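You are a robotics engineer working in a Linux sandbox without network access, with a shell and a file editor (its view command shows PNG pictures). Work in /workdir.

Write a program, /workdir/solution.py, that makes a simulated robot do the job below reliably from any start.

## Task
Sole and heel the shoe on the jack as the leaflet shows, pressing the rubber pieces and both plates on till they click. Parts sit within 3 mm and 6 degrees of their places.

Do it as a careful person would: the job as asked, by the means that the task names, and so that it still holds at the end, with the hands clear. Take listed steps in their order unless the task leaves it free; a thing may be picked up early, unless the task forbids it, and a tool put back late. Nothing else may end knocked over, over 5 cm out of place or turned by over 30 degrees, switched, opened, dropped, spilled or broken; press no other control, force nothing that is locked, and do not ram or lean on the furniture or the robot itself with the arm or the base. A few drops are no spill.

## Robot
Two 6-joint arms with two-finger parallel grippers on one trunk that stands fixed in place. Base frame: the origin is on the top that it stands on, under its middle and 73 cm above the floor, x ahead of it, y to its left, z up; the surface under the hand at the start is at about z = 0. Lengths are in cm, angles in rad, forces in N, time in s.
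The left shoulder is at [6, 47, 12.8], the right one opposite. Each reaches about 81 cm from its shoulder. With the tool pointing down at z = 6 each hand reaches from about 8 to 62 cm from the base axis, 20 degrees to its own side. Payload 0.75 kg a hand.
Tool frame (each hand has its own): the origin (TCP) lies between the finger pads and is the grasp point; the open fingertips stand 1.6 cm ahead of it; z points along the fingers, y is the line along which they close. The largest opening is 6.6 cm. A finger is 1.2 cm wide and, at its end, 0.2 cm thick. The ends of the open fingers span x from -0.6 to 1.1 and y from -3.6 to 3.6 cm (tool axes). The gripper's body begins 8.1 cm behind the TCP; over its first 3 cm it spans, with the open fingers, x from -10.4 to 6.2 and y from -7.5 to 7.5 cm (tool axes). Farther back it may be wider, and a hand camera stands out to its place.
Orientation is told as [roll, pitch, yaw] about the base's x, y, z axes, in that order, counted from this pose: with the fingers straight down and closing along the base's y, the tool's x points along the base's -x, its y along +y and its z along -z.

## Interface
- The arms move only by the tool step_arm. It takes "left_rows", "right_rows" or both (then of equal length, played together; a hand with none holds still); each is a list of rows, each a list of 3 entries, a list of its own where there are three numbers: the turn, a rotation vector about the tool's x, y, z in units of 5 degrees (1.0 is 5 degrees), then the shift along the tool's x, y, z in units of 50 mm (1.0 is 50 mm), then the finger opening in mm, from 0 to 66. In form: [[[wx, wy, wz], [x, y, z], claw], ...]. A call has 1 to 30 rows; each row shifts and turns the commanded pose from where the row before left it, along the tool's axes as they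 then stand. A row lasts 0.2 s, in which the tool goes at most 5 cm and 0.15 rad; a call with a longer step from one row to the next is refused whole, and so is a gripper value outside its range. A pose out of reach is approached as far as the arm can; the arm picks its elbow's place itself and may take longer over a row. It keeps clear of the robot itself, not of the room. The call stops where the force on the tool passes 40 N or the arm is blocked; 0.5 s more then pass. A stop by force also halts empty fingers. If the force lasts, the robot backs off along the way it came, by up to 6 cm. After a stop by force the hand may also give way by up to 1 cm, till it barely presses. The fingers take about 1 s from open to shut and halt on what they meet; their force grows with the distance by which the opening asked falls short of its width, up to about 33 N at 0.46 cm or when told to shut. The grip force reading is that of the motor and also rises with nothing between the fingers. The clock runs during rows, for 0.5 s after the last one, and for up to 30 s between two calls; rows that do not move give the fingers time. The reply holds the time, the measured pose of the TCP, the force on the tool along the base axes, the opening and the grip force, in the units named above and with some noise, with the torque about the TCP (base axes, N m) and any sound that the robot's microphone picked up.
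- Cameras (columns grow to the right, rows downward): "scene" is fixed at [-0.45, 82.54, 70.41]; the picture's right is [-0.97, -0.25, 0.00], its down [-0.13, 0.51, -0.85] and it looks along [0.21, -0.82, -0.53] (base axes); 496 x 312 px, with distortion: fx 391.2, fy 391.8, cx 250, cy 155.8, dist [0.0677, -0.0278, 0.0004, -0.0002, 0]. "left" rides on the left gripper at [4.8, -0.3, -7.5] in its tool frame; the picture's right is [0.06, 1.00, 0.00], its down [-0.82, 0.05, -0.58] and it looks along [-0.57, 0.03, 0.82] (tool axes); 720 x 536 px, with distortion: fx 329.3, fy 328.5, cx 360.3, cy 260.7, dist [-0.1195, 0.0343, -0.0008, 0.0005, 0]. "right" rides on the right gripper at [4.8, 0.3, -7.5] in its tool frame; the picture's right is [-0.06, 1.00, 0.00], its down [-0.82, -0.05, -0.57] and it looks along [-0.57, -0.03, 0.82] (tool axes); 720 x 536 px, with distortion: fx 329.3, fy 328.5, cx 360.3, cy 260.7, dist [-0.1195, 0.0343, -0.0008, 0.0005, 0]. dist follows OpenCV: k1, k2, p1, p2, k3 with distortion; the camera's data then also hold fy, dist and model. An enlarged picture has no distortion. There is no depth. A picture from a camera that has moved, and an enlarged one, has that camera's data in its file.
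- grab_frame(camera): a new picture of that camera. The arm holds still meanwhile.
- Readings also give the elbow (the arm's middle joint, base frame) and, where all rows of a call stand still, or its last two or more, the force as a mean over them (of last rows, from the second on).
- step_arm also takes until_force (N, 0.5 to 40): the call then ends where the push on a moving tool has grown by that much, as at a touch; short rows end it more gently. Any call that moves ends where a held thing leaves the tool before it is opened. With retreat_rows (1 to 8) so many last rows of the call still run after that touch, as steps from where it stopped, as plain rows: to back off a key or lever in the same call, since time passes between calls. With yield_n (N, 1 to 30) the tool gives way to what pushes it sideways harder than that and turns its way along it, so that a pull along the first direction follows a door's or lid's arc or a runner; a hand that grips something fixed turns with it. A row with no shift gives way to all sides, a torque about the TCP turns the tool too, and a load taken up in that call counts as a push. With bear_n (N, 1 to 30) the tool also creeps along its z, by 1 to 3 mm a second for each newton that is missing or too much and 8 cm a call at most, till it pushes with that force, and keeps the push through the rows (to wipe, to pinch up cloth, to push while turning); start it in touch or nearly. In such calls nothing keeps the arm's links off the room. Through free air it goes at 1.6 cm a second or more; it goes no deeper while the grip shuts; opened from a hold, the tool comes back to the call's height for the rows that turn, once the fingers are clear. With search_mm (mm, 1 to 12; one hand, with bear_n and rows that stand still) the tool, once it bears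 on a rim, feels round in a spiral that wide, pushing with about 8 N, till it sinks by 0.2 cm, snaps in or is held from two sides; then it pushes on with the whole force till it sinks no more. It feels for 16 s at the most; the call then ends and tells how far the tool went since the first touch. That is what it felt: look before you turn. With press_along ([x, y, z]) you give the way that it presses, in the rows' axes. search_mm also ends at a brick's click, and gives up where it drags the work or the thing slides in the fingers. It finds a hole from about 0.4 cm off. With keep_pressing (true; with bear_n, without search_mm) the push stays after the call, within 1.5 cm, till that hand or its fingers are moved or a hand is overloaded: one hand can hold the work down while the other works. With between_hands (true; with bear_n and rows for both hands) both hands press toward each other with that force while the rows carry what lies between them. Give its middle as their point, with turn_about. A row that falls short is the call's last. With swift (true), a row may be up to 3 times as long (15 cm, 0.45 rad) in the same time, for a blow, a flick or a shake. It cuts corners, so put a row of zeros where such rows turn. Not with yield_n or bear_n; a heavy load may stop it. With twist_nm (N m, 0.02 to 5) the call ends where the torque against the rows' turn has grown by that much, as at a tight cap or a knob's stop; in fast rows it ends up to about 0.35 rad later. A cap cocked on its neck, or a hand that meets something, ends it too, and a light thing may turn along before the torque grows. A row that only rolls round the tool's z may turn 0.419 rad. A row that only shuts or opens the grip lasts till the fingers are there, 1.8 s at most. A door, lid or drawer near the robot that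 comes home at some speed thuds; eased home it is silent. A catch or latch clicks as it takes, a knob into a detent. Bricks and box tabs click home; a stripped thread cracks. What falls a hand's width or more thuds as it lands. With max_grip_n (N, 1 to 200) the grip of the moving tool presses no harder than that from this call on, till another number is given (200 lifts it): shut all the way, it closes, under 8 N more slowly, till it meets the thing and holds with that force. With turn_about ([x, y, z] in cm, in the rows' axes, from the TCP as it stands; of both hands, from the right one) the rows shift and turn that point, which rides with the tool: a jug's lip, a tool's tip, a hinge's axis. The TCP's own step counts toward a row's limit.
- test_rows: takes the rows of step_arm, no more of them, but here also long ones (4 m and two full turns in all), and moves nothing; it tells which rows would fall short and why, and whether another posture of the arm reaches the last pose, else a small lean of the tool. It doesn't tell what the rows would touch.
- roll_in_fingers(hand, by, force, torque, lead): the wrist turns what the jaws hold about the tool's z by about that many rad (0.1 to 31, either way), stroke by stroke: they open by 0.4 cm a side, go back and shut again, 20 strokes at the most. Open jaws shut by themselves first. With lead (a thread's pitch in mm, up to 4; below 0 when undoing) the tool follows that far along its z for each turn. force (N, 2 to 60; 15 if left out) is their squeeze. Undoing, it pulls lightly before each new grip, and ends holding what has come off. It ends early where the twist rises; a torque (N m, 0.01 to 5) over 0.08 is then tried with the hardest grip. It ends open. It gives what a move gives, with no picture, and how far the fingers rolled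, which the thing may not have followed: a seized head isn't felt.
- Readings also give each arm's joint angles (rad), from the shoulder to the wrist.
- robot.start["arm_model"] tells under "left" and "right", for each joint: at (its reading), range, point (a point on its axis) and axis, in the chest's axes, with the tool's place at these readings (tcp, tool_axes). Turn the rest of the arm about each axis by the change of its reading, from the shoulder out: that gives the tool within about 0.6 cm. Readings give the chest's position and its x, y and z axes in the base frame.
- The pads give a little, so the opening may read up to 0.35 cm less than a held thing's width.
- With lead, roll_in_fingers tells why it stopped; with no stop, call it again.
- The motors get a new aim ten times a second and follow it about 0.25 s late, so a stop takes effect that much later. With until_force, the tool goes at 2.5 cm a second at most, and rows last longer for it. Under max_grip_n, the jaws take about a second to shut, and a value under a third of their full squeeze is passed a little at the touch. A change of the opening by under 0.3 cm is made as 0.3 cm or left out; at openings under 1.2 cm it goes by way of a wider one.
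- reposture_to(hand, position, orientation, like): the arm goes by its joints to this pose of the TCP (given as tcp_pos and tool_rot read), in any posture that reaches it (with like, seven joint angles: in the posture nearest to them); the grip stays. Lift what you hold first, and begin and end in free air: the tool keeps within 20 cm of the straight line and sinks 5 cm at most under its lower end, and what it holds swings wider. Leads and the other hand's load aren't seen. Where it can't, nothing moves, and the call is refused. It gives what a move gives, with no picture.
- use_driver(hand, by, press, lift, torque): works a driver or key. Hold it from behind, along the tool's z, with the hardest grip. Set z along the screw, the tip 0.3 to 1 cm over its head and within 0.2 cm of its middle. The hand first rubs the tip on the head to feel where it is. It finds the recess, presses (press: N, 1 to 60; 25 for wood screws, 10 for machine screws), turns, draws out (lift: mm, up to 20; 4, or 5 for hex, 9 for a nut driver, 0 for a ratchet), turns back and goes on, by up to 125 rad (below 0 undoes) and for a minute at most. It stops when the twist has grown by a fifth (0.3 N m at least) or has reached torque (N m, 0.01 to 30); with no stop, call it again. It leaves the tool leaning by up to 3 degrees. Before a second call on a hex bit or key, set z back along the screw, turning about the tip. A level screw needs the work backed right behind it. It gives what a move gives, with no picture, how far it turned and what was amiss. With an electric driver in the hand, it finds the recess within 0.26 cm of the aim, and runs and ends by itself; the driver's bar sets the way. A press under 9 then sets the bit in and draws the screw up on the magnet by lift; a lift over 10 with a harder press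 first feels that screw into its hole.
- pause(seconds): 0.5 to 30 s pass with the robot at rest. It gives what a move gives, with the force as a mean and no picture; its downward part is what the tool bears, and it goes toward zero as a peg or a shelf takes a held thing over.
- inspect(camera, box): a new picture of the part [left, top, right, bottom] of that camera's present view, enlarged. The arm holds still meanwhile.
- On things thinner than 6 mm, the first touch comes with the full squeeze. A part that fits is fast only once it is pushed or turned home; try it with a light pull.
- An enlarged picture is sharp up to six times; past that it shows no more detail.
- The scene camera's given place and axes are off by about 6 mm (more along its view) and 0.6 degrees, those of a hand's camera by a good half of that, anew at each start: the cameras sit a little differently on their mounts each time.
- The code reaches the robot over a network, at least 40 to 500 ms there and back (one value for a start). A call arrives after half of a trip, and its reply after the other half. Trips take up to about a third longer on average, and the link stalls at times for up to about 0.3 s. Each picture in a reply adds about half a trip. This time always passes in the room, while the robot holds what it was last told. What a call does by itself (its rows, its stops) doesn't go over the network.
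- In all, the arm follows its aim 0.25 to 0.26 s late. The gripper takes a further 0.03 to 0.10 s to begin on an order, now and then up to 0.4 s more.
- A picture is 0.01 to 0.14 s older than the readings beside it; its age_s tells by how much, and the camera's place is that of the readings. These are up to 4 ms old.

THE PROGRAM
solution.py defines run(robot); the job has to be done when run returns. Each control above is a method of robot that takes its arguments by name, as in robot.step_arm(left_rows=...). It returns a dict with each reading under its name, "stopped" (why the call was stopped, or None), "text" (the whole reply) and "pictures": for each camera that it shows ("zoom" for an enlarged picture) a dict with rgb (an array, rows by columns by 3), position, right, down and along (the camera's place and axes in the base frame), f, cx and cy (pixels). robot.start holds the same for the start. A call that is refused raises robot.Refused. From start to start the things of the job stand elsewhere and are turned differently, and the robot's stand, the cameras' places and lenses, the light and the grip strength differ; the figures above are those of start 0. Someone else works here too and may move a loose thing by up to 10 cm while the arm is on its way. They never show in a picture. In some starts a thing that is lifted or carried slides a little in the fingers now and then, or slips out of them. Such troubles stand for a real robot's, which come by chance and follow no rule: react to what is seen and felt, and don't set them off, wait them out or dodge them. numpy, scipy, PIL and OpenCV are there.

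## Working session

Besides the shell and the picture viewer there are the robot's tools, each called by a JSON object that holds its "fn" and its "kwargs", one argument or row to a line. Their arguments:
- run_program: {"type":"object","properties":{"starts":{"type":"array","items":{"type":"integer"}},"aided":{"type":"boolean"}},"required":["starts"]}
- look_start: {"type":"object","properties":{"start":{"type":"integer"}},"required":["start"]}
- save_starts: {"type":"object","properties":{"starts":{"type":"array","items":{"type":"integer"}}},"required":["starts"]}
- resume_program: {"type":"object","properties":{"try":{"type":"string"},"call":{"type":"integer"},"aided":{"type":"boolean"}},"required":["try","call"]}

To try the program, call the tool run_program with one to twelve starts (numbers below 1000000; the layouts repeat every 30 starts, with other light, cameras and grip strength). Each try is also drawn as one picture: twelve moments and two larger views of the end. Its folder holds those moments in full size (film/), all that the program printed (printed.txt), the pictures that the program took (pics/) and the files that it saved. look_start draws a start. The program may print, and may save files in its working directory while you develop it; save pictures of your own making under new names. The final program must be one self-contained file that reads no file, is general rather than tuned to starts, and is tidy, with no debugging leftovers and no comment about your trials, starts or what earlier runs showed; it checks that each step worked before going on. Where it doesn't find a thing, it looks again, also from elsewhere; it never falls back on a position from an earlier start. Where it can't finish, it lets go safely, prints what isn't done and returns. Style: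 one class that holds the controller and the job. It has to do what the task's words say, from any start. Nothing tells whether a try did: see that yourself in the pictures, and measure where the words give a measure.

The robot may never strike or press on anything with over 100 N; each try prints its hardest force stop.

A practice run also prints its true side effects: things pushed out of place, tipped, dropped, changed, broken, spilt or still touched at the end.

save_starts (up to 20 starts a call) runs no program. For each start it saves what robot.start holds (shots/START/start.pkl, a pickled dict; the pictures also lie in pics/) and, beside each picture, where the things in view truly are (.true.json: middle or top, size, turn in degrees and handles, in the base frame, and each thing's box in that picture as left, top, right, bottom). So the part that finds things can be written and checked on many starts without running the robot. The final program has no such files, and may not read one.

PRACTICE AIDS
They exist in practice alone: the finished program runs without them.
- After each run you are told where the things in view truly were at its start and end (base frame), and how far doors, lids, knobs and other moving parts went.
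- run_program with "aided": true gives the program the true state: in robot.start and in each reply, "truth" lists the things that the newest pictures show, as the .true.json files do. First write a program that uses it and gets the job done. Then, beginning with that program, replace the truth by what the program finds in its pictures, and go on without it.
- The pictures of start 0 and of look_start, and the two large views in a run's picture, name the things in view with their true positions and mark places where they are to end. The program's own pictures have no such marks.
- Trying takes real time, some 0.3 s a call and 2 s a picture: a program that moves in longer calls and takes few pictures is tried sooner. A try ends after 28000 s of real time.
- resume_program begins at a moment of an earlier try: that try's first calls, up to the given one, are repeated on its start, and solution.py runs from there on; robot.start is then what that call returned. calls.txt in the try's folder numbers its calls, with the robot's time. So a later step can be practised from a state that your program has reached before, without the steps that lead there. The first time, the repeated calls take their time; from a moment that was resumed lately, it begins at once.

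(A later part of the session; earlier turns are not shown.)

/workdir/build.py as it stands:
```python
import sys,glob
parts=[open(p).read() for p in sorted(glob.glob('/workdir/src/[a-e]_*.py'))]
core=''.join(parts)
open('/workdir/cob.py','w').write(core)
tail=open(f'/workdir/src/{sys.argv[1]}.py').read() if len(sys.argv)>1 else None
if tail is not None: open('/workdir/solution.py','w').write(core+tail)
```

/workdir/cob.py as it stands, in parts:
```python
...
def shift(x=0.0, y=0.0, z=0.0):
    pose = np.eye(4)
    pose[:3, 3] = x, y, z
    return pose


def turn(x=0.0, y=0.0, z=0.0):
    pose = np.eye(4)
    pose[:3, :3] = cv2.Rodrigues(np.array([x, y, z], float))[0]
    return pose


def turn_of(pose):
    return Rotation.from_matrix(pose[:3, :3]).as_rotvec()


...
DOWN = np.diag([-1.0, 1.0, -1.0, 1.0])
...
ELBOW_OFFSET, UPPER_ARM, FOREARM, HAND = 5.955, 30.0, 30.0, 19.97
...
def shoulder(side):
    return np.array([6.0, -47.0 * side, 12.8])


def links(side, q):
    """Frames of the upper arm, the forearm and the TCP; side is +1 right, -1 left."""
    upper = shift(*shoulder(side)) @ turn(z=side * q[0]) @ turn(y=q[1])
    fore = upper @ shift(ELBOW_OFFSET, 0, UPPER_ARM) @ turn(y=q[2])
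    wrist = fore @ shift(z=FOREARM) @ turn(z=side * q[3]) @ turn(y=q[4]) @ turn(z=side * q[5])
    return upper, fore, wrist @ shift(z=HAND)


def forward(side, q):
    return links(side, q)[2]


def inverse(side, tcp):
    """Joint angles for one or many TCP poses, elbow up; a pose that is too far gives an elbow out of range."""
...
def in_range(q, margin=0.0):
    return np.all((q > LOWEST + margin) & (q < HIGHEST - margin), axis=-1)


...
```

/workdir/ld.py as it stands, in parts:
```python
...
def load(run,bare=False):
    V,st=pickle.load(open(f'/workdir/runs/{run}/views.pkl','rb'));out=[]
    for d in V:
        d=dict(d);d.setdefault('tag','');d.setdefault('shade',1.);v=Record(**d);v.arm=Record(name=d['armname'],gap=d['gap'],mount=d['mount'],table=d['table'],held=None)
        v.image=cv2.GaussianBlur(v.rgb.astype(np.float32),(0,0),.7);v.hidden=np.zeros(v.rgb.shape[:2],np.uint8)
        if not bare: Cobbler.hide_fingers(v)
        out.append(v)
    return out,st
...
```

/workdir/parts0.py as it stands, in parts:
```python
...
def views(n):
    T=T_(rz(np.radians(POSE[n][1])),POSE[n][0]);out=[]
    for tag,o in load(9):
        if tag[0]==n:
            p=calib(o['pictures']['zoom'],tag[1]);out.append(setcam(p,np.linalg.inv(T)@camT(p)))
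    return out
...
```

```bash
cd /workdir; cat src/c_vision.py
```

```text
# ---------------------------------------------------------------------------- seeing


def project(view, points):
    local = carry(inv(view.pose), points)
    return view.centre + view.f * local[:, :2] / np.maximum(local[:, 2:], 0.5)


def pixels_at(image, places):
    places = np.clip(places, -1e4, 1e4).astype(np.float32).reshape(len(places), -1, 2)
    return cv2.remap(image, places, None, cv2.INTER_LINEAR, borderMode=cv2.BORDER_REPLICATE)


def in_sight(view, points):
    return pixels_at(view.hidden, project(view, points))[:, 0] == 0


def hide(view, polygon, margin):
    """Mark what lies behind a polygon of pixels, so that no edge is taken from there."""
    polygon = np.clip(polygon, -1e4, 1e4).astype(np.int32)
    cv2.fillPoly(view.hidden, [polygon], 255)
    cv2.polylines(view.hidden, [polygon], True, 255, 2 * int(margin))


def hide_part(view, part, pose):
    for z in (0.0, part.thick):
        hide(view, project(view, carry(pose, part.rim + [0, 0, z])), 5)


def rim_edges(part, eye, f):
    """The edges of a part's rim that a camera at eye can tell apart, as (points, directions, weights)."""
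    sight = eye - part.rim
    distance = norm(sight, axis=1)
    over = (sight * part.up).sum(axis=1) > part.thick / 2
    apart = (sight * part.out).sum(axis=1) / distance * part.thick * f / distance
    behind = apart > (4 if part.shiny else 0.7)
    crease = ~behind | (apart > 4)
    shares = (1.0, 0.4) if part.shiny else (0.3, 1.0)
    for shown, top, weight in ((crease, over, np.where(behind, shares[0], 1.0)), (behind, ~over, shares[1])):
        shown = shown & (part.weight > 0)
        yield (part.rim + np.outer(top, [0, 0, part.thick]))[shown], part.along[shown], (part.weight * weight)[shown]


def pin_edges(foot, top, eye):
    """The far half of a pin's blunt tip, and its two flanks under the taper."""
    away = unit((top - eye) * [1, 1, 0])
    across = np.cross(away, [0, 0, 1])
    angle = np.linspace(0, np.pi, 7)[:, None]
    yield (top + PIN_TIP * (np.cos(angle) * across + np.sin(angle) * away),
           np.cos(angle) * away - np.sin(angle) * across, np.ones(7))
    drops = np.outer(np.arange(0.25, (top - foot)[2] - 0.1, 0.15), [0, 0, 1])
    for sign in (-1, 1):
        yield top + sign * PIN_RADIUS * across - drops, unit(drops), np.ones(len(drops))


def edges(part, eye, f):
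    """All edges of a model for a camera at eye (in its frame): points, directions and weights."""
    found = [(part.marks, part.marks_along, np.ones(len(part.marks)))]
    if part.rim is not None:
        found = [(part.marks + [0, 0, part.thick * (eye[2] > 0)], *found[0][1:]), *rim_edges(part, eye, f)]
    for foot, top in part.pins:
        found += pin_edges(foot, top, eye)
    for piece, pose in part.pieces:
        points, along, weight = edges(piece, carry(inv(pose), eye), f)
        found.append((carry(pose, points), along @ pose[:3, :3].T, weight))
    return [np.concatenate(column) for column in zip(*found)]


def nearest_edges(view, points, along, reach):
    """For each model point, the image edge across it: normal, distance in pixels, strength."""
    place = project(view, points)
    way = unit(project(view, points + 0.01 * along) - place)
    normal = np.c_[way[:, 1], -way[:, 0]]
    steps = np.arange(-reach - 2, reach + 2.01, 0.5)
    lines = place[:, None] + steps[:, None] * normal[:, None]
    strips = [pixels_at(view.image, lines + k * way[:, None]) for k in (-1.5, 0.0, 1.5)]
    slope = 2 * norm(gaussian_filter1d(sum(strips) / 3, 1.2, axis=1, order=1), axis=2)
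    drift = norm(gaussian_filter1d(strips[2] - strips[0], 1.2, axis=1), axis=2) / 3
    peak = (slope > np.roll(slope, 1, axis=1)) & (slope >= np.roll(slope, -1, axis=1))
    peak &= (slope > view.faint) & (slope > 1.5 * drift) & (np.abs(steps) <= reach)
    peak &= pixels_at(view.hidden, lines) == 0
    merit = peak * np.sqrt(slope) * np.exp(-0.5 * (steps / (0.6 * reach)) ** 2)
    best, each = merit.argmax(axis=1).clip(1, len(steps) - 2), np.arange(len(points))
    before, at, after = (slope[each, best + k] for k in (-1, 0, 1))
    distance = steps[best] + 0.25 * (before - after) / np.minimum(before - 2 * at + after, -1e-6)
    found = merit.max(axis=1) > 0
    return normal, np.where(found, distance, 0.0), np.where(found, at, 0.0)


def fit(view, part, guess, spread, reach):
    """Pull a part's edges onto those of the picture.

    spread is how far off the guess may be (a twist), reach how far away in cm edges are sought.
    The result tells the pose, how well the picture fixes it, the share of the edges in sight
    and the share of those that the picture bears out.
    """
    pose, prior = guess, np.diag(1 / np.square(spread))
    scale = view.f / max(norm(guess[:3, 3] - view.pose[:3, 3]), 5.0)
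    finest = max(2.0, 0.04 * scale)
    widest = np.clip(reach * scale, finest, 30.0)
    for width in np.r_[widest, np.geomspace(widest, finest, 7), finest]:
        points, along, weight = edges(part, carry(inv(pose), view.pose[:3, 3]), view.f)
        points, along = carry(pose, points), along @ pose[:3, :3].T
        visible = in_sight(view, points)
        normal, distance, strength = nearest_edges(view, points, along, width)
        local = carry(inv(view.pose), points)
        depth = np.maximum(local[:, 2:], 0.5)
        pull = np.c_[normal, -(normal * local[:, :2] / depth).sum(axis=1)] * view.f / depth @ view.pose[:3, :3].T
        rows = np.c_[np.cross(points - pose[:3, 3], pull), pull]
        trust = visible * weight * np.minimum(strength / (3 * view.faint), 1) / (1 + (distance / (0.3 * width)) ** 2)
        trust /= (0.5 * width) ** 2
        information = rows.T @ (rows * trust[:, None])
        drawn = twist_between(pose, guess, pose[:3, 3])
        step = np.linalg.solve(information + prior, rows.T @ (trust * distance) + prior @ drawn)
        pose = twisted(pose, step, pose[:3, 3])
    borne = (strength > 0) * np.exp(-np.square(distance / (0.5 * finest)))
    seen = (weight * visible).sum()
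    return Record(pose=pose, information=information, seen=seen / weight.sum(),
                  support=(weight * visible * borne).sum() / max(seen, 1.0))


def direction_maps(image, blur, faint):
    """Twelve maps of how strongly the picture has an edge whose normal points each way."""
    gx, gy = (cv2.Sobel(image, -1, *order) / 8 for order in ((1, 0), (0, 1)))
    cos2, sin2 = (gx * gx - gy * gy).sum(axis=2), 2 * (gx * gy).sum(axis=2)
    power = np.hypot(cos2, sin2) + 1e-9
    gain = np.minimum(np.sqrt(power) / faint, 1) / power
    cos2, sin2 = (cv2.GaussianBlur(channel * gain, (0, 0), blur) for channel in (cos2, sin2))
    return [cos2 * float(np.cos(2 * a)) + sin2 * float(np.sin(2 * a)) for a in np.arange(12) * np.pi / 12]


def best_shifts(maps, places, kinds, weights, size):
    """Score of a template at each of size (columns, rows) shifts; places count from the maps' corner."""
    total = np.zeros(size[::-1], np.float32)
    for (x, y), kind, weight in zip(np.round(places).astype(int), kinds, weights):
        cv2.scaleAdd(maps[kind][y:y + size[1], x:x + size[0]], float(weight), total, total)
    return total


def tone(colours):
    """Redness, blueness and brightness, such that a colour cast or an exposure only shifts them."""
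    red, green, blue = np.moveaxis(np.log(colours + 8), -1, 0)
    return np.stack([red - green, blue - green, green], axis=-1)


def likeness(view, part, colours):
    """How near some colours are to a part's, from 0 to 1; in a close view the hand may shade it."""
    if part.colour is None or view.table is None:
        return np.ones(colours.shape[:-1], np.float32)
    mean, spread = part.colour
    miss = tone(colours) - view.table - mean
    miss -= np.clip(miss[..., 2:] / SHADE[2], 0, view.shade) * SHADE
    return (1 + np.square(miss / spread).sum(axis=-1) / 8) ** -2


def plan_maps(view, part, sheet, shape):
    """The picture laid out on a plane: its direction maps, and last its likeness to a part's colour."""
    local = (inv(view.pose) @ sheet)[:3, [0, 1, 3]]
    warp = np.array([[view.f, 0, view.centre[0]], [0, view.f, view.centre[1]], [0, 0, 1]]) @ local
    finer = view.f * norm(sheet[:3, 0]) / norm(local @ [shape[0] / 2, shape[1] / 2, 1])
    flags = cv2.INTER_LINEAR | cv2.WARP_INVERSE_MAP
    image = cv2.warpPerspective(cv2.GaussianBlur(view.image, (0, 0), 0.4 * finer), warp, shape, flags=flags)
    blind = cv2.warpPerspective(view.hidden, warp, shape, flags=flags, borderValue=255) > 0
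    blind |= np.add.outer(local[2, 1] * np.arange(shape[1]), local[2, 0] * np.arange(shape[0])) + local[2, 2] < 1
    blind = cv2.dilate(blind.astype(np.uint8), np.ones((3, 3))) > 0
    maps = direction_maps(image, 1.0, 2.5 * view.faint) + [likeness(view, part, image)]
    return [np.where(blind, 0.2, layer).astype(np.float32) for layer in maps]


def sweep(view, part, planes, half, yaws, count, lie=np.eye(4)):
    """The likeliest poses of a part that lies on one of some planes, up to half = (x, y) from its origin."""
    scale = min(30 / part.size, 6.0)
    border = int(part.size * scale) + 3
    size = np.round(2 * np.array(half) * scale).astype(int) + 1
    picks = np.searchsorted(np.cumsum(part.weight), (np.arange(48) + 0.5) / 48 * part.weight.sum())
    every = len(part.marks) // 16 + 1
    points = carry(lie, np.vstack([part.rim[picks], part.marks[::every]]) + [0, 0, part.thick])
    along = carry(lie, np.vstack([part.along[picks], part.marks_along[::every]]))
    inner = carry(lie, part.inner)
    weights = np.r_[np.full(len(points), 1 / len(points)), np.full(len(inner), 0.6 / len(inner))]
    found = []
    for plane in planes:
        sheet = plane @ shift(*-np.array(half) - border / scale, points[:, 2].mean()) @ np.diag([1 / scale] * 3 + [1])
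        maps = plan_maps(view, part, sheet, tuple(int(n) for n in size + 2 * border))
        if maps[12].max() < 0.25:
            continue
        for yaw in yaws:
            kinds = np.round((np.arctan2(along[:, 1], along[:, 0]) + yaw) * 12 / np.pi + 6).astype(int) % 12
            places = carry(turn(z=yaw), np.vstack([points, inner]))[:, :2] * scale + border
            score = best_shifts(maps, places, np.r_[kinds, [12] * len(inner)], weights, size)
            for _ in range(count):
                _, value, _, place = cv2.minMaxLoc(score)
                found.append((value, plane @ shift(*np.array(place) / scale - half) @ turn(z=yaw) @ lie))
                cv2.circle(score, place, int(1.5 * scale), -1.0, -1)
    kept = []
    for _, pose in sorted(found, key=lambda entry: -entry[0]):
        if all(departure(part, pose, other) > 0.45 * part.size for other in kept):
            kept.append(pose)
            if len(kept) == count:
                break
    return kept


def departure(part, pose, other):
    """How far any point of a part's rim lies from where it would at another pose that looks the same."""
    rim = part.rim[::8]
    return min(norm(carry(pose @ twin, rim) - carry(other, rim), axis=1).max() for twin in part.twins)


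def judge(view, part, guess, spread, reach):
    """A fit with its merit: how well edges and colour speak for the part being there."""
    result = fit(view, part, guess, spread, reach)
    inner = carry(result.pose, part.inner)
    shown = in_sight(view, inner)
    colour = np.median(likeness(view, part, pixels_at(view.image, project(view, inner))[shown, 0])) if shown.any() else 0
    result.colour = colour
    result.merit = result.support * colour**0.3 * min(1.0, 0.4 + 0.75 * result.seen) * (result.seen > 0.3)
    return result


def search(view, part, planes, half, count=4, lies=None):
    """Fits of a part, at any yaw, on some planes; the best comes first."""
    yaws = np.arange(0, 2 * np.pi, 0.09)
    guesses = [pose for lie in lies or part.lies for pose in sweep(view, part, planes, half, yaws, count, lie)]
    results = [judge(view, part, guess, [0.12] * 3 + [0.8] * 3, 0.3 + 0.06 * part.size) for guess in guesses]
    return sorted(results, key=lambda result: -result.merit)


def finger_model(opening):
    points = np.vstack([np.linspace(start, end, count + 2)[1:-1] for start, end, count in FINGER_EDGES])
    along = np.vstack([np.tile(unit(np.subtract(end, start)), (count, 1)) for start, end, count in FINGER_EDGES])
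    return sketch(both_fingers(points, opening), both_fingers(along, 0))


def find_fingers(view, tool, opening):
    """Where the fingers are in a picture, as a fit of the tool frame."""
    model = finger_model(opening)
    points, along = model.marks, model.marks_along
    place = project(view, carry(tool, points))
    way = project(view, carry(tool, points + 0.01 * along)) - place
    kinds = np.round(np.arctan2(way[:, 1], way[:, 0]) * 12 / np.pi + 6).astype(int) % 12
    span = int(0.14 * view.f)
    maps = [np.pad(layer, 400) for layer in direction_maps(view.image, 2.0, 6 * view.faint)]
    score = best_shifts(maps, place + 400 - span, kinds, np.ones(len(kinds)), np.array([2 * span + 1] * 2))
    aside = (np.array(cv2.minMaxLoc(score)[3]) - span) / view.f * 9.5
    guess = shift(*view.pose[:3, :2] @ aside) @ tool
    fits = [fit(view, model, shift(*ahead * view.pose[:3, 2]) @ guess, [0.008] * 3 + [0.4] * 3, 0.3)
            for ahead in (0.0, -0.5, 0.5)]
    return max(fits, key=lambda result: result.support)


def polish(view, part, best, spread):
    """Jolt a fit in turn along each of its freedoms, to free it from edges that are not the part's."""
    for _ in range(4):
        middle = best.pose[:3, 3]
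        ray, axes = middle - view.pose[:3, 3], best.pose[:3, :3].T
        jolts = [np.r_[0, 0, 0, way] for way in (0.1 * part.size * axes[0], 0.2 * axes[1], 0.04 * ray)]
        jolts += [np.r_[0.15 * axis, 0, 0, 0] for axis in axes[:2]]
        tried = [judge(view, part, twisted(best.pose, sign * jolt, middle), spread, 0.15 + 0.04 * part.size)
                 for jolt in jolts for sign in (1, -1)]
        before, best = best, max(tried + [best], key=lambda result: result.merit)
        if best.merit < before.merit + 0.02:
            break
    return best


def recognise(view, part, guess, half):
    """The best fit of a part near where it was last seen, also if it now leans or lies otherwise."""
    spread, place = [0.12] * 3 + [0.6] * 3, shift(*guess[:3, 3])
    guesses = [guess] + sweep(view, part, [guess], (half, half), np.arange(-0.2, 0.21, 0.08), 3)
    guesses += [pose @ turn(z=np.pi) for pose in guesses if part is PAD]
    results = [judge(view, part, pose, spread, 0.3 + 0.06 * part.size) for pose in guesses]
    leaning = [place @ turn(lean * np.cos(way), lean * np.sin(way)) for lean, step in ((0.3, 1.05), (0.65, 0.7))
               for way in np.arange(0, 6.2, step)]
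    for planes in ([place, shift(z=-1.2) @ place], leaning, None):
        best = polish(view, part, max(results, key=lambda result: result.merit), spread)
        if best.merit > 0.66 or planes is None:
            return best
        results = [best] + search(view, part, planes, (half, half), 5)


def absorb(thing, view, result):
    """Take a fit as a thing's pose, bettered by what earlier views told unless it has moved since."""
    pose, middle = result.pose, result.pose[:3, 3]
    ray = middle - view.pose[:3, 3]
    doubt = inv(result.information / 10 + np.diag([20.0] * 3 + [1.0] * 3)) + np.diag([0.012**2] * 3 + [0.0] * 3)
    doubt[3:, 3:] += np.outer(ray, ray) * (0.012 if thing.part is not SHANK else 0.02) ** 2
    if thing.view is not None:
        earlier = min((thing.pose @ twin for twin in thing.part.twins), key=lambda other: norm(other - pose))
        miss = twist_between(pose, earlier, middle)
        moved = min(norm(view.q - thing.view.q), 2.0) if view.arm is thing.view.arm else 2.0
        both = inv(doubt + thing.doubt + np.diag([(0.002 + 0.003 * moved) ** 2] * 3 + [(0.015 + 0.12 * moved) ** 2] * 3))
        if miss @ both @ miss < 30:
            pose, doubt = twisted(pose, doubt @ both @ miss, middle), doubt - doubt @ both @ doubt
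    thing.pose, thing.doubt, thing.view = pose, doubt, view
```

```bash
cd /workdir; cat hook.py; cat ld.py | head -30; ls runs | tail -8; ls runs/025_start0 | head -30; cat lg.sh
```

```text
"""dev only: logging wrapper around the solution's class"""
import pickle,time,numpy as np,cv2,os,json,traceback,sys
np.set_printoptions(precision=3,suppress=True,linewidth=200)
def log(*a):
    with open('log.txt','a') as f: print(*a,file=f)
def pack(view):
    d=dict(vars(view));a=d.pop('arm');d['armname']=a.name;d['gap']=a.gap;d['mount']=a.mount;d['table']=a.table;d['held']=None if a.held is None else (a.held.part.name,a.held.pose)
    d['image']=None;d['hidden']=None
    return d
class Spy:
    def __init__(s,robot): s._r=robot;s.calls=0;s.time=0;s.pic=None;s.truth=robot.start.get('truth');s.start=robot.start;s.Refused=robot.Refused;s.npic=0
    def __getattr__(s,n):
        f=getattr(s._r,n)
        def g(**k):
            s.calls+=1
            o=f(**k)
            s.time=o.get('time',s.time)
            if o.get('pictures'): s.pic=list(o['pictures'].values())[0];s.npic+=1
            if o.get('truth'): s.truth=o['truth']
            extra=[l for l in o['text'].split('\n') if not l.startswith(('time','left_','right_','chest')) and 'joints allow' not in l]
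            if extra and n not in('inspect','grab_frame'): log(f'   [{s.calls} t={s.time}]',n,extra)
            return o
        return g
def shared(G):
    return {**{f'p{k}':p for k,p in enumerate(G['LEAFLET_ORDER'])},'shoe':G['SHOE'],'board':G['BOARD']}
def patch(s,G):
    for t in s.things:
        t.holds=G['holds_of'](t.part,t.part.grips,t.part.bite)
        for k,v in dict(last=None,support=0.).items(): vars(t).setdefault(k,v)
    vars(s).setdefault('uncovered',False);vars(s).setdefault('clicked',False)
    if 'layers' not in vars(s):
        s.layers=[G['Record'](part=p,pose=m) for p,m in [(G['SHOE'],G['SHOE'].seat)]+s.placed if not p.sunk]
        s.sightings=[x for x in s.sightings if x.load==0]
        for x in s.sightings: x.side=x.arm.side
        s.say=lambda *a:None;s.calibrate();del s.say
        for t in s.things:
            if t.done: t.pose=s.shoe@t.part.seat
    if 'posts' not in s.furniture:
        B=s.furniture['boards'];s.furniture['boards']=[b for b in B if b[1][0]>10];s.furniture['posts']=[b for b in B if b[1][0]<10]
def wrap(cls,G):
    class Dev(cls):
        def __init__(s,robot):
            s.views=[];s.t0=time.time();spy=Spy(robot)
            if 'left' in robot.start.get('pictures',{}) and robot.start['time']<.1: super().__init__(spy);s.resumed=False;return
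            import glob
            tag=os.getcwd().split('_start')[1].split('_')[0];src=[l.split() for l in open('/workdir/resume.txt') if l.split()[0].split('_start')[1].split('_')[0]==tag][-1];s.extra=' '.join(src[2:])
            U=pickle.Unpickler(open(f'/workdir/runs/{src[0]}/ck_{src[1]}.pkl','rb'));S=shared(G)
            U.persistent_load=lambda k:S.get(k)
            d=U.load();spy.calls=d.pop('calls');vars(s).update(d);s.robot=spy;s.resumed=True
            patch(s,G)
            s.note(robot.start)
        def checkpoint(s,tag=''):
            s.note(s.robot.pause(seconds=.5)) if tag=='pause' else None
            d={k:v for k,v in vars(s).items() if k not in('robot','views','t0','assembly','resumed','extra')};d['calls']=s.robot.calls
            ids={id(v):k for k,v in shared(G).items()};ids.update({id(t.holds):'x' for t in s.things});keep={id(a.lens['rgb']) for a in s.arms}
            P=pickle.Pickler(open(f'ck_{s.robot.calls}.pkl','wb'))
            P.persistent_id=lambda o:ids.get(id(o)) or ('x' if isinstance(o,np.ndarray) and o.size>100000 and id(o) not in keep else None)
            P.dump(d);s.say('CHECKPOINT',s.robot.calls,tag)
        halts=0;most=4
        def say(s,*a):
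            log(f'[{s.robot.calls} t={s.robot.time:.0f} r={time.time()-s.t0:.0f}]',*a)
            s.halts=0 if a[0]=='CHECKPOINT' else s.halts+(a[0]=='HALT')
            if s.halts>s.most: raise RuntimeError('dev: too many halts')
        def photo(s,*a,**k):
            v=super().photo(*a,**k);v.n=len(s.views);v.rgb=s.robot.pic['rgb'];v.truth=s.robot.truth;v.call=s.robot.calls
            (lambda w:s.say('      readgap',w) if np.abs(w[3:]).max()>.05 else 0)(G['twist_between'](v.arm.read,v.read,v.read[:3,3]));d=pack(v);d['shoe']=s.shoe;d['placed']=[([id(q) for q in G['LEAFLET_ORDER']].index(id(l.part)),l.pose) for l in s.layers[1:]];d['things']=[t.pose for t in s.things];s.views.append(d);return v
        def fit_on(s,thing):
            s.checkpoint(thing.part.name);return super().fit_on(thing)
        def save(s):
            st=dict(shoe=s.shoe,arms=[{k:v for k,v in vars(a).items() if k not in('held','local')} for a in s.arms],sightings=[{**vars(x),'arm':None} for x in s.sightings])
            pickle.dump((s.views,st),open('views.pkl','wb'))
    return Dev
import pickle,cv2,numpy as np,glob
from cob import *
np.set_printoptions(precision=3,suppress=True,linewidth=200)
def load(run,bare=False):
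    V,st=pickle.load(open(f'/workdir/runs/{run}/views.pkl','rb'));out=[]
    for d in V:
        d=dict(d);d.setdefault('tag','');d.setdefault('shade',1.);v=Record(**d);v.arm=Record(name=d['armname'],gap=d['gap'],mount=d['mount'],table=d['table'],held=None)
        v.image=cv2.GaussianBlur(v.rgb.astype(np.float32),(0,0),.7);v.hidden=np.zeros(v.rgb.shape[:2],np.uint8)
        if not bare: Cobbler.hide_fingers(v)
        out.append(v)
    return out,st
def bgr(v): return v.rgb[:,:,::-1].copy()
def draw(im,v,part,pose,col=(0,0,255),s=1,off=(0,0)):
    p,_,_=edges(part,carry(inv(pose),v.pose[:3,3]),v.f)
    for u in (project(v,carry(pose,p))-off+.5)*s-.5: cv2.circle(im,tuple(int(x) for x in np.round(np.clip(u,-1e4,1e4)*8)),6,col,-1,cv2.LINE_AA,3)
    return im
def crop(v,part,pose,size=400,margin=1.25,dots=True,more=()):
    u=project(v,carry(pose,part.rim));c=(u.min(0)+u.max(0))/2;h=np.ptp(u,axis=0).max()/2*margin+6;s=size/2/h
    im=cv2.warpAffine(bgr(v),np.array([[s,0,-(c[0]-h)*s+s/2-.5],[0,s,-(c[1]-h)*s+s/2-.5]]),(size,size),flags=cv2.INTER_CUBIC)
    if dots:
        draw(im,v,part,pose,(0,0,255),s,c-h)
        for p2,q in more: draw(im,v,p2,q,(0,255,0),s,c-h)
    return im
def rectify(v,plane,half,scale):
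    size=(int(2*half[0]*scale),int(2*half[1]*scale))
    sheet=plane@shift(-half[0],half[1],0)@np.diag([1/scale,-1/scale,1,1])
    warp=np.array([[v.f,0,v.centre[0]],[0,v.f,v.centre[1]],[0,0,1]])@(inv(v.pose)@sheet)[:3,[0,1,3]]
    return cv2.warpPerspective(bgr(v),warp,size,flags=cv2.INTER_CUBIC|cv2.WARP_INVERSE_MAP)
def grid(im,half,scale,step=1,col=(0,200,0)):
    o=im.copy()
021_start0
022_start2
023_start2
024_start0
024_start2
025_start0
025_start1
026_start0
calls.txt
ck_130.pkl
ck_231.pkl
ck_43.pkl
ck_475.pkl
ck_521.pkl
ck_688.pkl
ck_763.pkl
ck_86.pkl
film
film.png
log.txt
pics
printed.txt
solution.py
views.pkl
#!/bin/bash
# lg.sh run from_call to_call [exclude]
awk -v a=$2 -v b=$3 '{ if (match($0,/\[[0-9]+ /)) {n=substr($0,RSTART+1,RLENGTH-2)+0}; if (n>=a && n<=b) print }' /workdir/runs/$1/log.txt | grep -Ev "${4:-   now|  settle}" | sed -E 's/ t=[0-9.]+( r=[0-9]+)?//; s/ +/ /g; s/\b0\./\./g; s/([0-9]\.[0-9]{3})[0-9]+/\1/g; s/(\.[0-9]{3})[0-9]+/\1/g' | cut -c1-200
```

```bash
cd /workdir; cat > an_gap.py <<'E'
from ld import *
for run in ('025_start0','025_start1'):
    V,st=pickle.load(open(f'/workdir/runs/{run}/views.pkl','rb'))
    for name,side in(('left',-1),('right',1)):
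        D=[d for d in V if d['armname']==name]
        F=np.array([forward(side,d['q']) for d in D]);T=np.array([d['read'] for d in D])
        gap=T[:,:3,3]-F[:,:3,3]
        A=np.concatenate([np.tile(np.eye(3),(len(D),1,1)),F[:,:3,:3]],2).reshape(-1,6)
        x=np.linalg.lstsq(A,gap.ravel(),rcond=None)[0];r=(gap.ravel()-A@x).reshape(-1,3)
        print(run,name,len(D),x,'sd',r.std(0),'max',np.abs(r).max(0))
        big=np.argsort(-np.abs(r).max(1))[:5];print([(D[k]['call'],r[k].round(2).tolist()) for k in big])
        g=np.array([turn_of(t@inv(f)) for t,f in zip(T,F)])
        x=np.linalg.lstsq(A,g.ravel(),rcond=None)[0];r=(g.ravel()-A@x).reshape(-1,3)
        print('   rot',x*1000,'sd',r.std(0)*1000,np.abs(r).max(0)*1000)
E
python an_gap.py; grep -n "out of reach" runs/025_start1/log.txt | head -5; ./lg.sh 025_start1 318 352 "readgap|route" | head -60
```

```text
025_start0 left 46 [-0.01  -0.083 -0.07  -0.001  0.096 -0.071] sd [0.031 0.027 0.035] max [0.08  0.107 0.085]
[(136, [0.02, 0.11, 0.01]), (202, [-0.01, -0.03, -0.09]), (99, [0.08, 0.02, -0.0]), (169, [0.02, -0.03, 0.07]), (185, [0.02, 0.03, -0.07])]
   rot [ 1.429 -0.925  1.592  1.138 -0.497  0.414] sd [0.923 0.755 0.913] [3.525 1.828 2.498]
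025_start0 right 150 [ 0.091  0.099  0.05   0.074 -0.081  0.087] sd [0.032 0.025 0.041] max [0.082 0.077 0.166]
[(494, [-0.02, 0.01, -0.17]), (551, [0.04, -0.04, -0.13]), (130, [-0.05, 0.0, 0.11]), (247, [0.01, 0.01, -0.11]), (669, [0.02, -0.04, 0.1])]
   rot [ 1.25  -0.975  0.938  1.354  0.728  1.081] sd [0.918 0.778 1.058] [3.116 2.69  5.917]
025_start1 left 35 [-0.069  0.016 -0.083 -0.042 -0.015 -0.088] sd [0.025 0.026 0.032] max [0.057 0.079 0.069]
[(61, [-0.02, -0.08, 0.07]), (242, [0.02, -0.04, 0.07]), (199, [-0.06, 0.03, -0.02]), (98, [0.06, 0.02, 0.0]), (234, [0.03, 0.02, 0.05])]
   rot [-2.168  0.194 -0.805 -2.557 -0.54  -2.505] sd [1.012 0.807 1.374] [3.356 1.504 6.019]
025_start1 right 47 [ 0.042 -0.085  0.013  0.043  0.1    0.032] sd [0.033 0.025 0.031] max [0.067 0.089 0.076]
[(48, [-0.07, -0.09, 0.03]), (267, [-0.01, -0.0, 0.08]), (168, [-0.07, 0.01, -0.0]), (122, [0.06, 0.04, 0.05]), (358, [0.06, 0.05, 0.04])]
   rot [-1.696  0.451 -1.815 -1.071 -0.394 -1.388] sd [1.102 1.071 0.876] [3.551 3.243 3.096]
382:   [323 t=538.4] step_arm ["right hand out of reach, approached as far as the arm can: row 1 (row 1: the arm would meet the robot's body; short by 1.8 cm and 0.017 rad)"]
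394:   [333 t=551.1] step_arm ["right hand out of reach, approached as far as the arm can: row 4 (row 4: the arm would meet the robot's body; short by 0.6 cm and 0.017 rad)"]
411:   [345 t=564.9] step_arm ["right hand out of reach, approached as far as the arm can: row 1 (row 1: the arm would meet the robot's body; short by 0.9 cm and 0.052 rad)"]
413:   [346 t=565.8] step_arm ["right hand out of reach, approached as far as the arm can: row 1 (row 1: the arm would meet the robot's body; short by 0.3 cm and 0.017 rad)"]
[318] seat 66 brown heel lift sup .82 merit .73 colour .67
[318] shoe 66 sup .98 seen .05 [-. .002 -.001 .039 .017 -.058]
[318] lies [-.016 -.005 .001 .083 -.018 -.081] astray .16
[318] CHECKPOINT 318 tan heel lift
[318] plan tan heel lift right cost .96 tilt 34 [.104 . .382] w 6.16 
[320] examine 67 tan heel lift merit .90 sup .91 seen .93 [ 22.53 -25.286 1.974] slant .6
[322] examine 68 tan heel lift merit .82 sup .83 seen 1.00 [ 22.506 -25.293 2.019] slant 1.2
 [323] step_arm ["right hand out of reach, approached as far as the arm can: row 1 (row 1: the arm would meet the robot's body; short by 1.8 cm and .017 rad)"]
[324] examine 69 tan heel lift merit .82 sup .84 seen 1.00 [ 22.51 -25.312 2.05 ] slant 1.2
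[324] settle [-.021 .02 -.003 .184 .17 -2.68 ] [ 1. 1. 1. 1. -1. -1.]
[325] settle [-.016 .016 .015 .507 .456 -2.578] [ 1. 1. 1. 1. -1. -1.]
[326] settle [-.01 .022 .015 .732 .618 -2.618] [ 1. 1. 1. 1. -1. -1.]
[327] settle [-.011 .033 .021 .763 .704 -2.779] [ 1. 1. 1. 1. -1. -1.]
[328] settle [-.015 .041 .019 .935 .576 -3.043] [ 1. 1. 1. 1. -1. -1.]
[329] settle [-.016 .049 .026 .891 .586 -3.091] [ 1. 1. 1. 1. -1. -1.]
[330] settle [-.008 .053 .025 1.044 .573 -3.05 ] [ 1. 1. 1. 1. -1. -1.]
[331] settle [-.005 .062 .034 .941 .627 -3.083] [ 1. 1. 1. 1. -1. -1.]
[332] settle [ .001 .066 .038 .899 .708 -2.993] [ 1. 1. 1. 1. -1. -1.]
 [333] step_arm ["right hand out of reach, approached as far as the arm can: row 4 (row 4: the arm would meet the robot's body; short by .6 cm and .017 rad)"]
[333] lower [-.011 .055 .017 .809 .757 -3.595] [-1.7 -.1 6.1]
[333] at part [-.011 .055 .017 1.448 3.018 -3.626] [-1.7 -.1 6.1]
[333] gripped 6.6 6.164 [ . . . . . -.] [-1.7 -.1 6.1]
[333] HALT the fingers missed the tan heel lift
[337] plan tan heel lift right cost 1.08 tilt 34 [.754 .002 .382] w 6.13 
[339] examine 70 tan heel lift merit .83 sup .84 seen 1.00 [ 22.519 -25.263 2.053] slant 1.8
[341] examine 71 tan heel lift merit .93 sup .94 seen 1.00 [ 22.504 -25.368 2.113] slant .9
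[343] examine 72 tan heel lift merit .78 sup .79 seen 1.00 [ 22.527 -25.296 2.065] slant 2.1
[343] settle [-.004 .028 .033 1.435 1.386 -3.549] [ 1. 1. 1. 1. -1. -1.]
[344] settle [-.015 .09 .068 1.413 1.722 -5.275] [ 1. 1. 1. 1. -1. -1.]
 [345] step_arm ["right hand out of reach, approached as far as the arm can: row 1 (row 1: the arm would meet the robot's body; short by .9 cm and .052 rad)"]
[345] settle [-.015 .099 .076 1.422 1.825 -5.392] [ 1. 1. 1. 1. -1. -1.]
 [346] step_arm ["right hand out of reach, approached as far as the arm can: row 1 (row 1: the arm would meet the robot's body; short by .3 cm and .017 rad)"]
[346] settle [-.014 .1 .074 1.445 1.835 -5.388] [ 1. 1. 1. 1. -1. -1.]
[347] settle [-.019 .106 .063 1.444 1.752 -5.472] [ 1. 1. 1. 1. -1. -1.]
[348] settle [-.015 .106 .055 1.767 1.609 -5.411] [ 1. 1. 1. 1. -1. -1.]
[349] settle [-.018 .112 .062 1.591 1.635 -5.468] [ 1. 1. 1. 1. -1. -1.]
[350] settle [-.016 .114 .054 1.618 1.639 -5.457] [ 1. 1. 1. 1. -1. -1.]
[351] settle [-.013 .114 .051 1.654 1.686 -5.414] [ 1. 1. 1. 1. -1. -1.]
[352] lower [ . -.004 -.03 .996 .104 -3.278] [-3.2 -.3 5.5]
[352] at part [ . -.004 -.03 1.461 1.739 -3.313] [-3.2 -.3 5.5]
[352] gripped 6.6 6.132 [ . -. -. . . .] [-3.2 -.3 5.5]
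[352] HALT the fingers missed the tan heel lift
```

```bash
cd /workdir; grep -h "robot's body" runs/0*/log.txt | wc -l; grep -c "robot's body" runs/0*/log.txt | grep -v ":0"; cat > an_body.py <<'E'
from ld import *
import re
for run in ('025_start0','025_start1'):
    V,st=pickle.load(open(f'/workdir/runs/{run}/views.pkl','rb'))
    calls=[int(m) for m in re.findall(r"\[(\d+) t=[\d.]+\] step_arm \[.*robot's body",open(f'runs/{run}/log.txt').read())]
    print(run,calls)
    for d in V:
        if any(0<d['call']-c<=1 for c in calls):
            side=1 if d['armname']=='right' else -1
            up,fo,tcp=links(side,d['q'])
            w=tcp@shift(z=-HAND)
            print(d['call'],d['q'],'tcp',tcp[:3,3],'wrist rel',w[:3,3]-shoulder(side),'z',tcp[:3,2],'x',tcp[:3,0])
E
python an_body.py; sed -n 1,12p runs/025_start1/calls.txt | cut -c1-200
```

```text
7
runs/025_start0/log.txt:3
runs/025_start1/log.txt:4
025_start0 [769, 771, 779]
770 [ 0.405 -0.48   2.597 -0.286  1.155  2.257] tcp [ 21.682 -45.885   7.41 ] wrist rel [15.683  6.723 13.776] z [-0.    -0.281 -0.96 ] x [ 0.147  0.949 -0.278]
025_start1 [323, 333, 345, 346]
324 [ 0.518 -0.536  2.773  0.763  0.634  1.85 ] tcp [ 19.979 -29.623   6.429] wrist rel [11.628  6.627 10.294] z [ 0.118  0.538 -0.835] x [0.286 0.786 0.548]
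1 1.6 s pause
2 1.8 s grab_frame
3 2.1 s grab_frame
4 3.2 s reposture_to
5 6.3 s step_arm
6 7.2 s reposture_to
7 10.5 s step_arm
8 14.5 s step_arm
9 14.7 s inspect
10 19.5 s step_arm
11 22.7 s step_arm
12 22.9 s inspect
```

```bash
cd /workdir; cat > src/x_probe.py <<'E'


import pickle,time
def run(robot):
    rng=np.random.default_rng(0);out=[];t0=time.time()
    q0=np.delete(robot.start['right_joint angles'],2)
    while len(out)<450 and time.time()-t0<420:
        if len(out)%3==2: p=(rng.uniform(7,18),rng.uniform(-22,8),1.5)
        else:
            r,a=rng.uniform(11,30),rng.uniform(-.4,1.45);p=(6+r*np.cos(a),-47+r*np.sin(a),1.5)
        T=shift(*p)@turn(z=rng.uniform(-np.pi,np.pi))@turn(y=rng.uniform(-.8,.8))@DOWN
        up=shift(*(np.array(p)-[6,-47,0])*[.3,.3,0]*(len(out)%3<2))@shift(8*(len(out)%3==2),0,16)@T
        qa,qb=inverse(1,up),inverse(1,T)
        if not(in_range(qa,.05) and in_range(qb,.05)) or np.abs(qa-qb).max()>1.2: continue
        qs=list(np.linspace(q0,qa,9))+list(np.linspace(qa,qb,21))[1:]
        P=[forward(1,q) for q in qs]
        rows=[[(turn_of(s)/np.radians(5)).tolist(),(s[:3,3]/5).tolist(),66.] for s in (inv(a)@b for a,b in zip(P,P[1:]))]
        try: txt=robot.test_rows(right_rows=rows)['text']
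        except robot.Refused as e: txt='REF '+str(e)
        out.append((qs,txt))
        if len(out)<6: print(txt)
    pickle.dump(out,open('probe.pkl','wb'));print(len(out),time.time()-t0)
E
python build.py x_probe
```

```text
(no output)
```

{"fn": "run_program", "kwargs": {
  "starts": [0]
}}

```text
start 0: the program ran to its end; ended at 88 s after 450 calls; force stops 0; side effects: none; picture: runs/027_start0/film.png
truly, at the start (base frame, cm): steel shank middle [40.0, 4.9, 0.3], turned -137.0 degrees; cork filler middle [28.2, 26.1, 2.0], turned -73.0 degrees; leather outsole middle [12.9, 15.5, 1.2], turned 155.0 degrees; brown heel lift middle [25.0, -25.0, 2.1], turned -101.0 degrees; tan heel lift middle [34.2, -26.8, 2.1], turned -101.0 degrees; brown heel lift middle [32.4, -35.8, 2.1], turned -101.0 degrees; tan heel lift middle [23.2, -34.0, 2.1], turned -101.0 degrees; rubber heel piece middle [21.4, -43.0, 2.1], turned -101.0 degrees; brass heel plate middle [31.1, -42.3, 1.8], turned -101.0 degrees; steel toe plate middle [30.1, -47.9, 2.0], turned -101.0 degrees; rubber grip pad middle [30.9, 17.3, 1.8], turned -73.0 degrees; lasted shoe middle [27.5, -6.0, 10.3], turned -90.0 degrees; heel parts board middle [27.7, -35.1, 0.9], turned -101.0 degrees; leaflet middle [57.0, -24.6, 13.3], turned -93.0 degrees; sole parts board middle [22.0, 25.8, 1.8], turned -73.0 degrees
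truly, at the end (base frame, cm): steel shank middle [40.0, 4.9, 0.3], turned -137.0 degrees; cork filler middle [28.2, 26.1, 2.0], turned -73.0 degrees; leather outsole middle [12.9, 15.5, 1.2], turned 155.0 degrees; brown heel lift middle [25.0, -25.0, 2.1], turned -101.0 degrees; tan heel lift middle [34.2, -26.8, 2.1], turned -101.0 degrees; brown heel lift middle [32.4, -35.8, 2.1], turned -101.0 degrees; tan heel lift middle [23.2, -34.0, 2.1], turned -101.0 degrees; rubber heel piece middle [21.4, -43.0, 2.1], turned -101.0 degrees; brass heel plate middle [31.1, -42.3, 1.8], turned -101.0 degrees; steel toe plate middle [30.1, -47.9, 2.0], turned -101.0 degrees; rubber grip pad middle [30.9, 17.3, 1.8], turned -73.0 degrees; lasted shoe middle [27.5, -6.0, 10.3], turned -90.0 degrees; heel parts board middle [27.7, -35.1, 0.9], turned -101.0 degrees; leaflet middle [57.0, -24.6, 13.3], turned -93.0 degrees; sole parts board middle [22.0, 25.8, 1.8], turned -73.0 degrees
every row is in reach
every row is in reach
every row is in reach
every row is in reach
every row is in reach
450 163.24761319160461
```

```bash
cd /workdir; cat > an_probe.py <<'E'
from ld import *
import re,collections
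out=pickle.load(open('runs/027_start0/probe.pkl','rb'))
print(collections.Counter(re.sub(r'[\d.]+','N',t)[:150] for _,t in out).most_common(8))
k=0
for qs,t in out:
    if 'body' in t and k<4: print(t);k+=1
E
python an_probe.py
```

```text
[('every row is in reach', 372), ("right hand would fall short: row N, N, N (row N: the arm would meet the robot's body; short by N cm and N rad; no clear posture reaches the last pose ", 14), ("right hand would fall short: row N (row N: the arm would meet the robot's body; short by N cm and N rad; no clear posture reaches the last pose from h", 12), ("right hand would fall short: row N, N (row N: the arm would meet the robot's body; short by N cm and N rad; no clear posture reaches the last pose fro", 11), ("right hand would fall short: row N, N, N, N, N (row N: the arm would meet the robot's body; short by N cm and N rad; no clear posture reaches the last", 9), ("right hand would fall short: row N, N, N, N, N, N, N (row N: the arm would meet the robot's body; short by N cm and N rad; no clear posture reaches th", 7), ("right hand would fall short: row N, N, N, N, N, N (row N: the arm would meet the robot's body; short by N cm and N rad; no clear posture reaches the l", 7), ("right hand would fall short: row N, N, N, N (row N: the arm would meet the robot's body; short by N cm and N rad; no clear posture reaches the last po", 6)]
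right hand would fall short: row 22, 23, 24, 25, 26, 27, 28 (row 22: the arm would meet the robot's body; short by 0.6 cm and 0.0 rad; no clear posture reaches the last pose from here)
right hand would fall short: row 14, 15, 16, 17, 18, 19, 20, 21, 22, 23, 24, 25, 26, 27, 28 (row 14: the arm would meet the robot's body; short by 0.6 cm and 0.0 rad; no clear posture reaches the last pose from here)
right hand would fall short: row 25, 26, 27, 28 (row 25: the arm would meet the robot's body; short by 0.8 cm and 0.0 rad; no clear posture reaches the last pose from here; it does with the tool turned by [-0.489, -0.07, -0.192] rad about the base axes)
right hand would fall short: row 26, 27, 28 (row 26: the arm would meet the robot's body; short by 0.8 cm and 0.0 rad; no clear posture reaches the last pose from here; it does with the tool turned by [-0.262, 0.454, 0.0] rad about the base axes)
```

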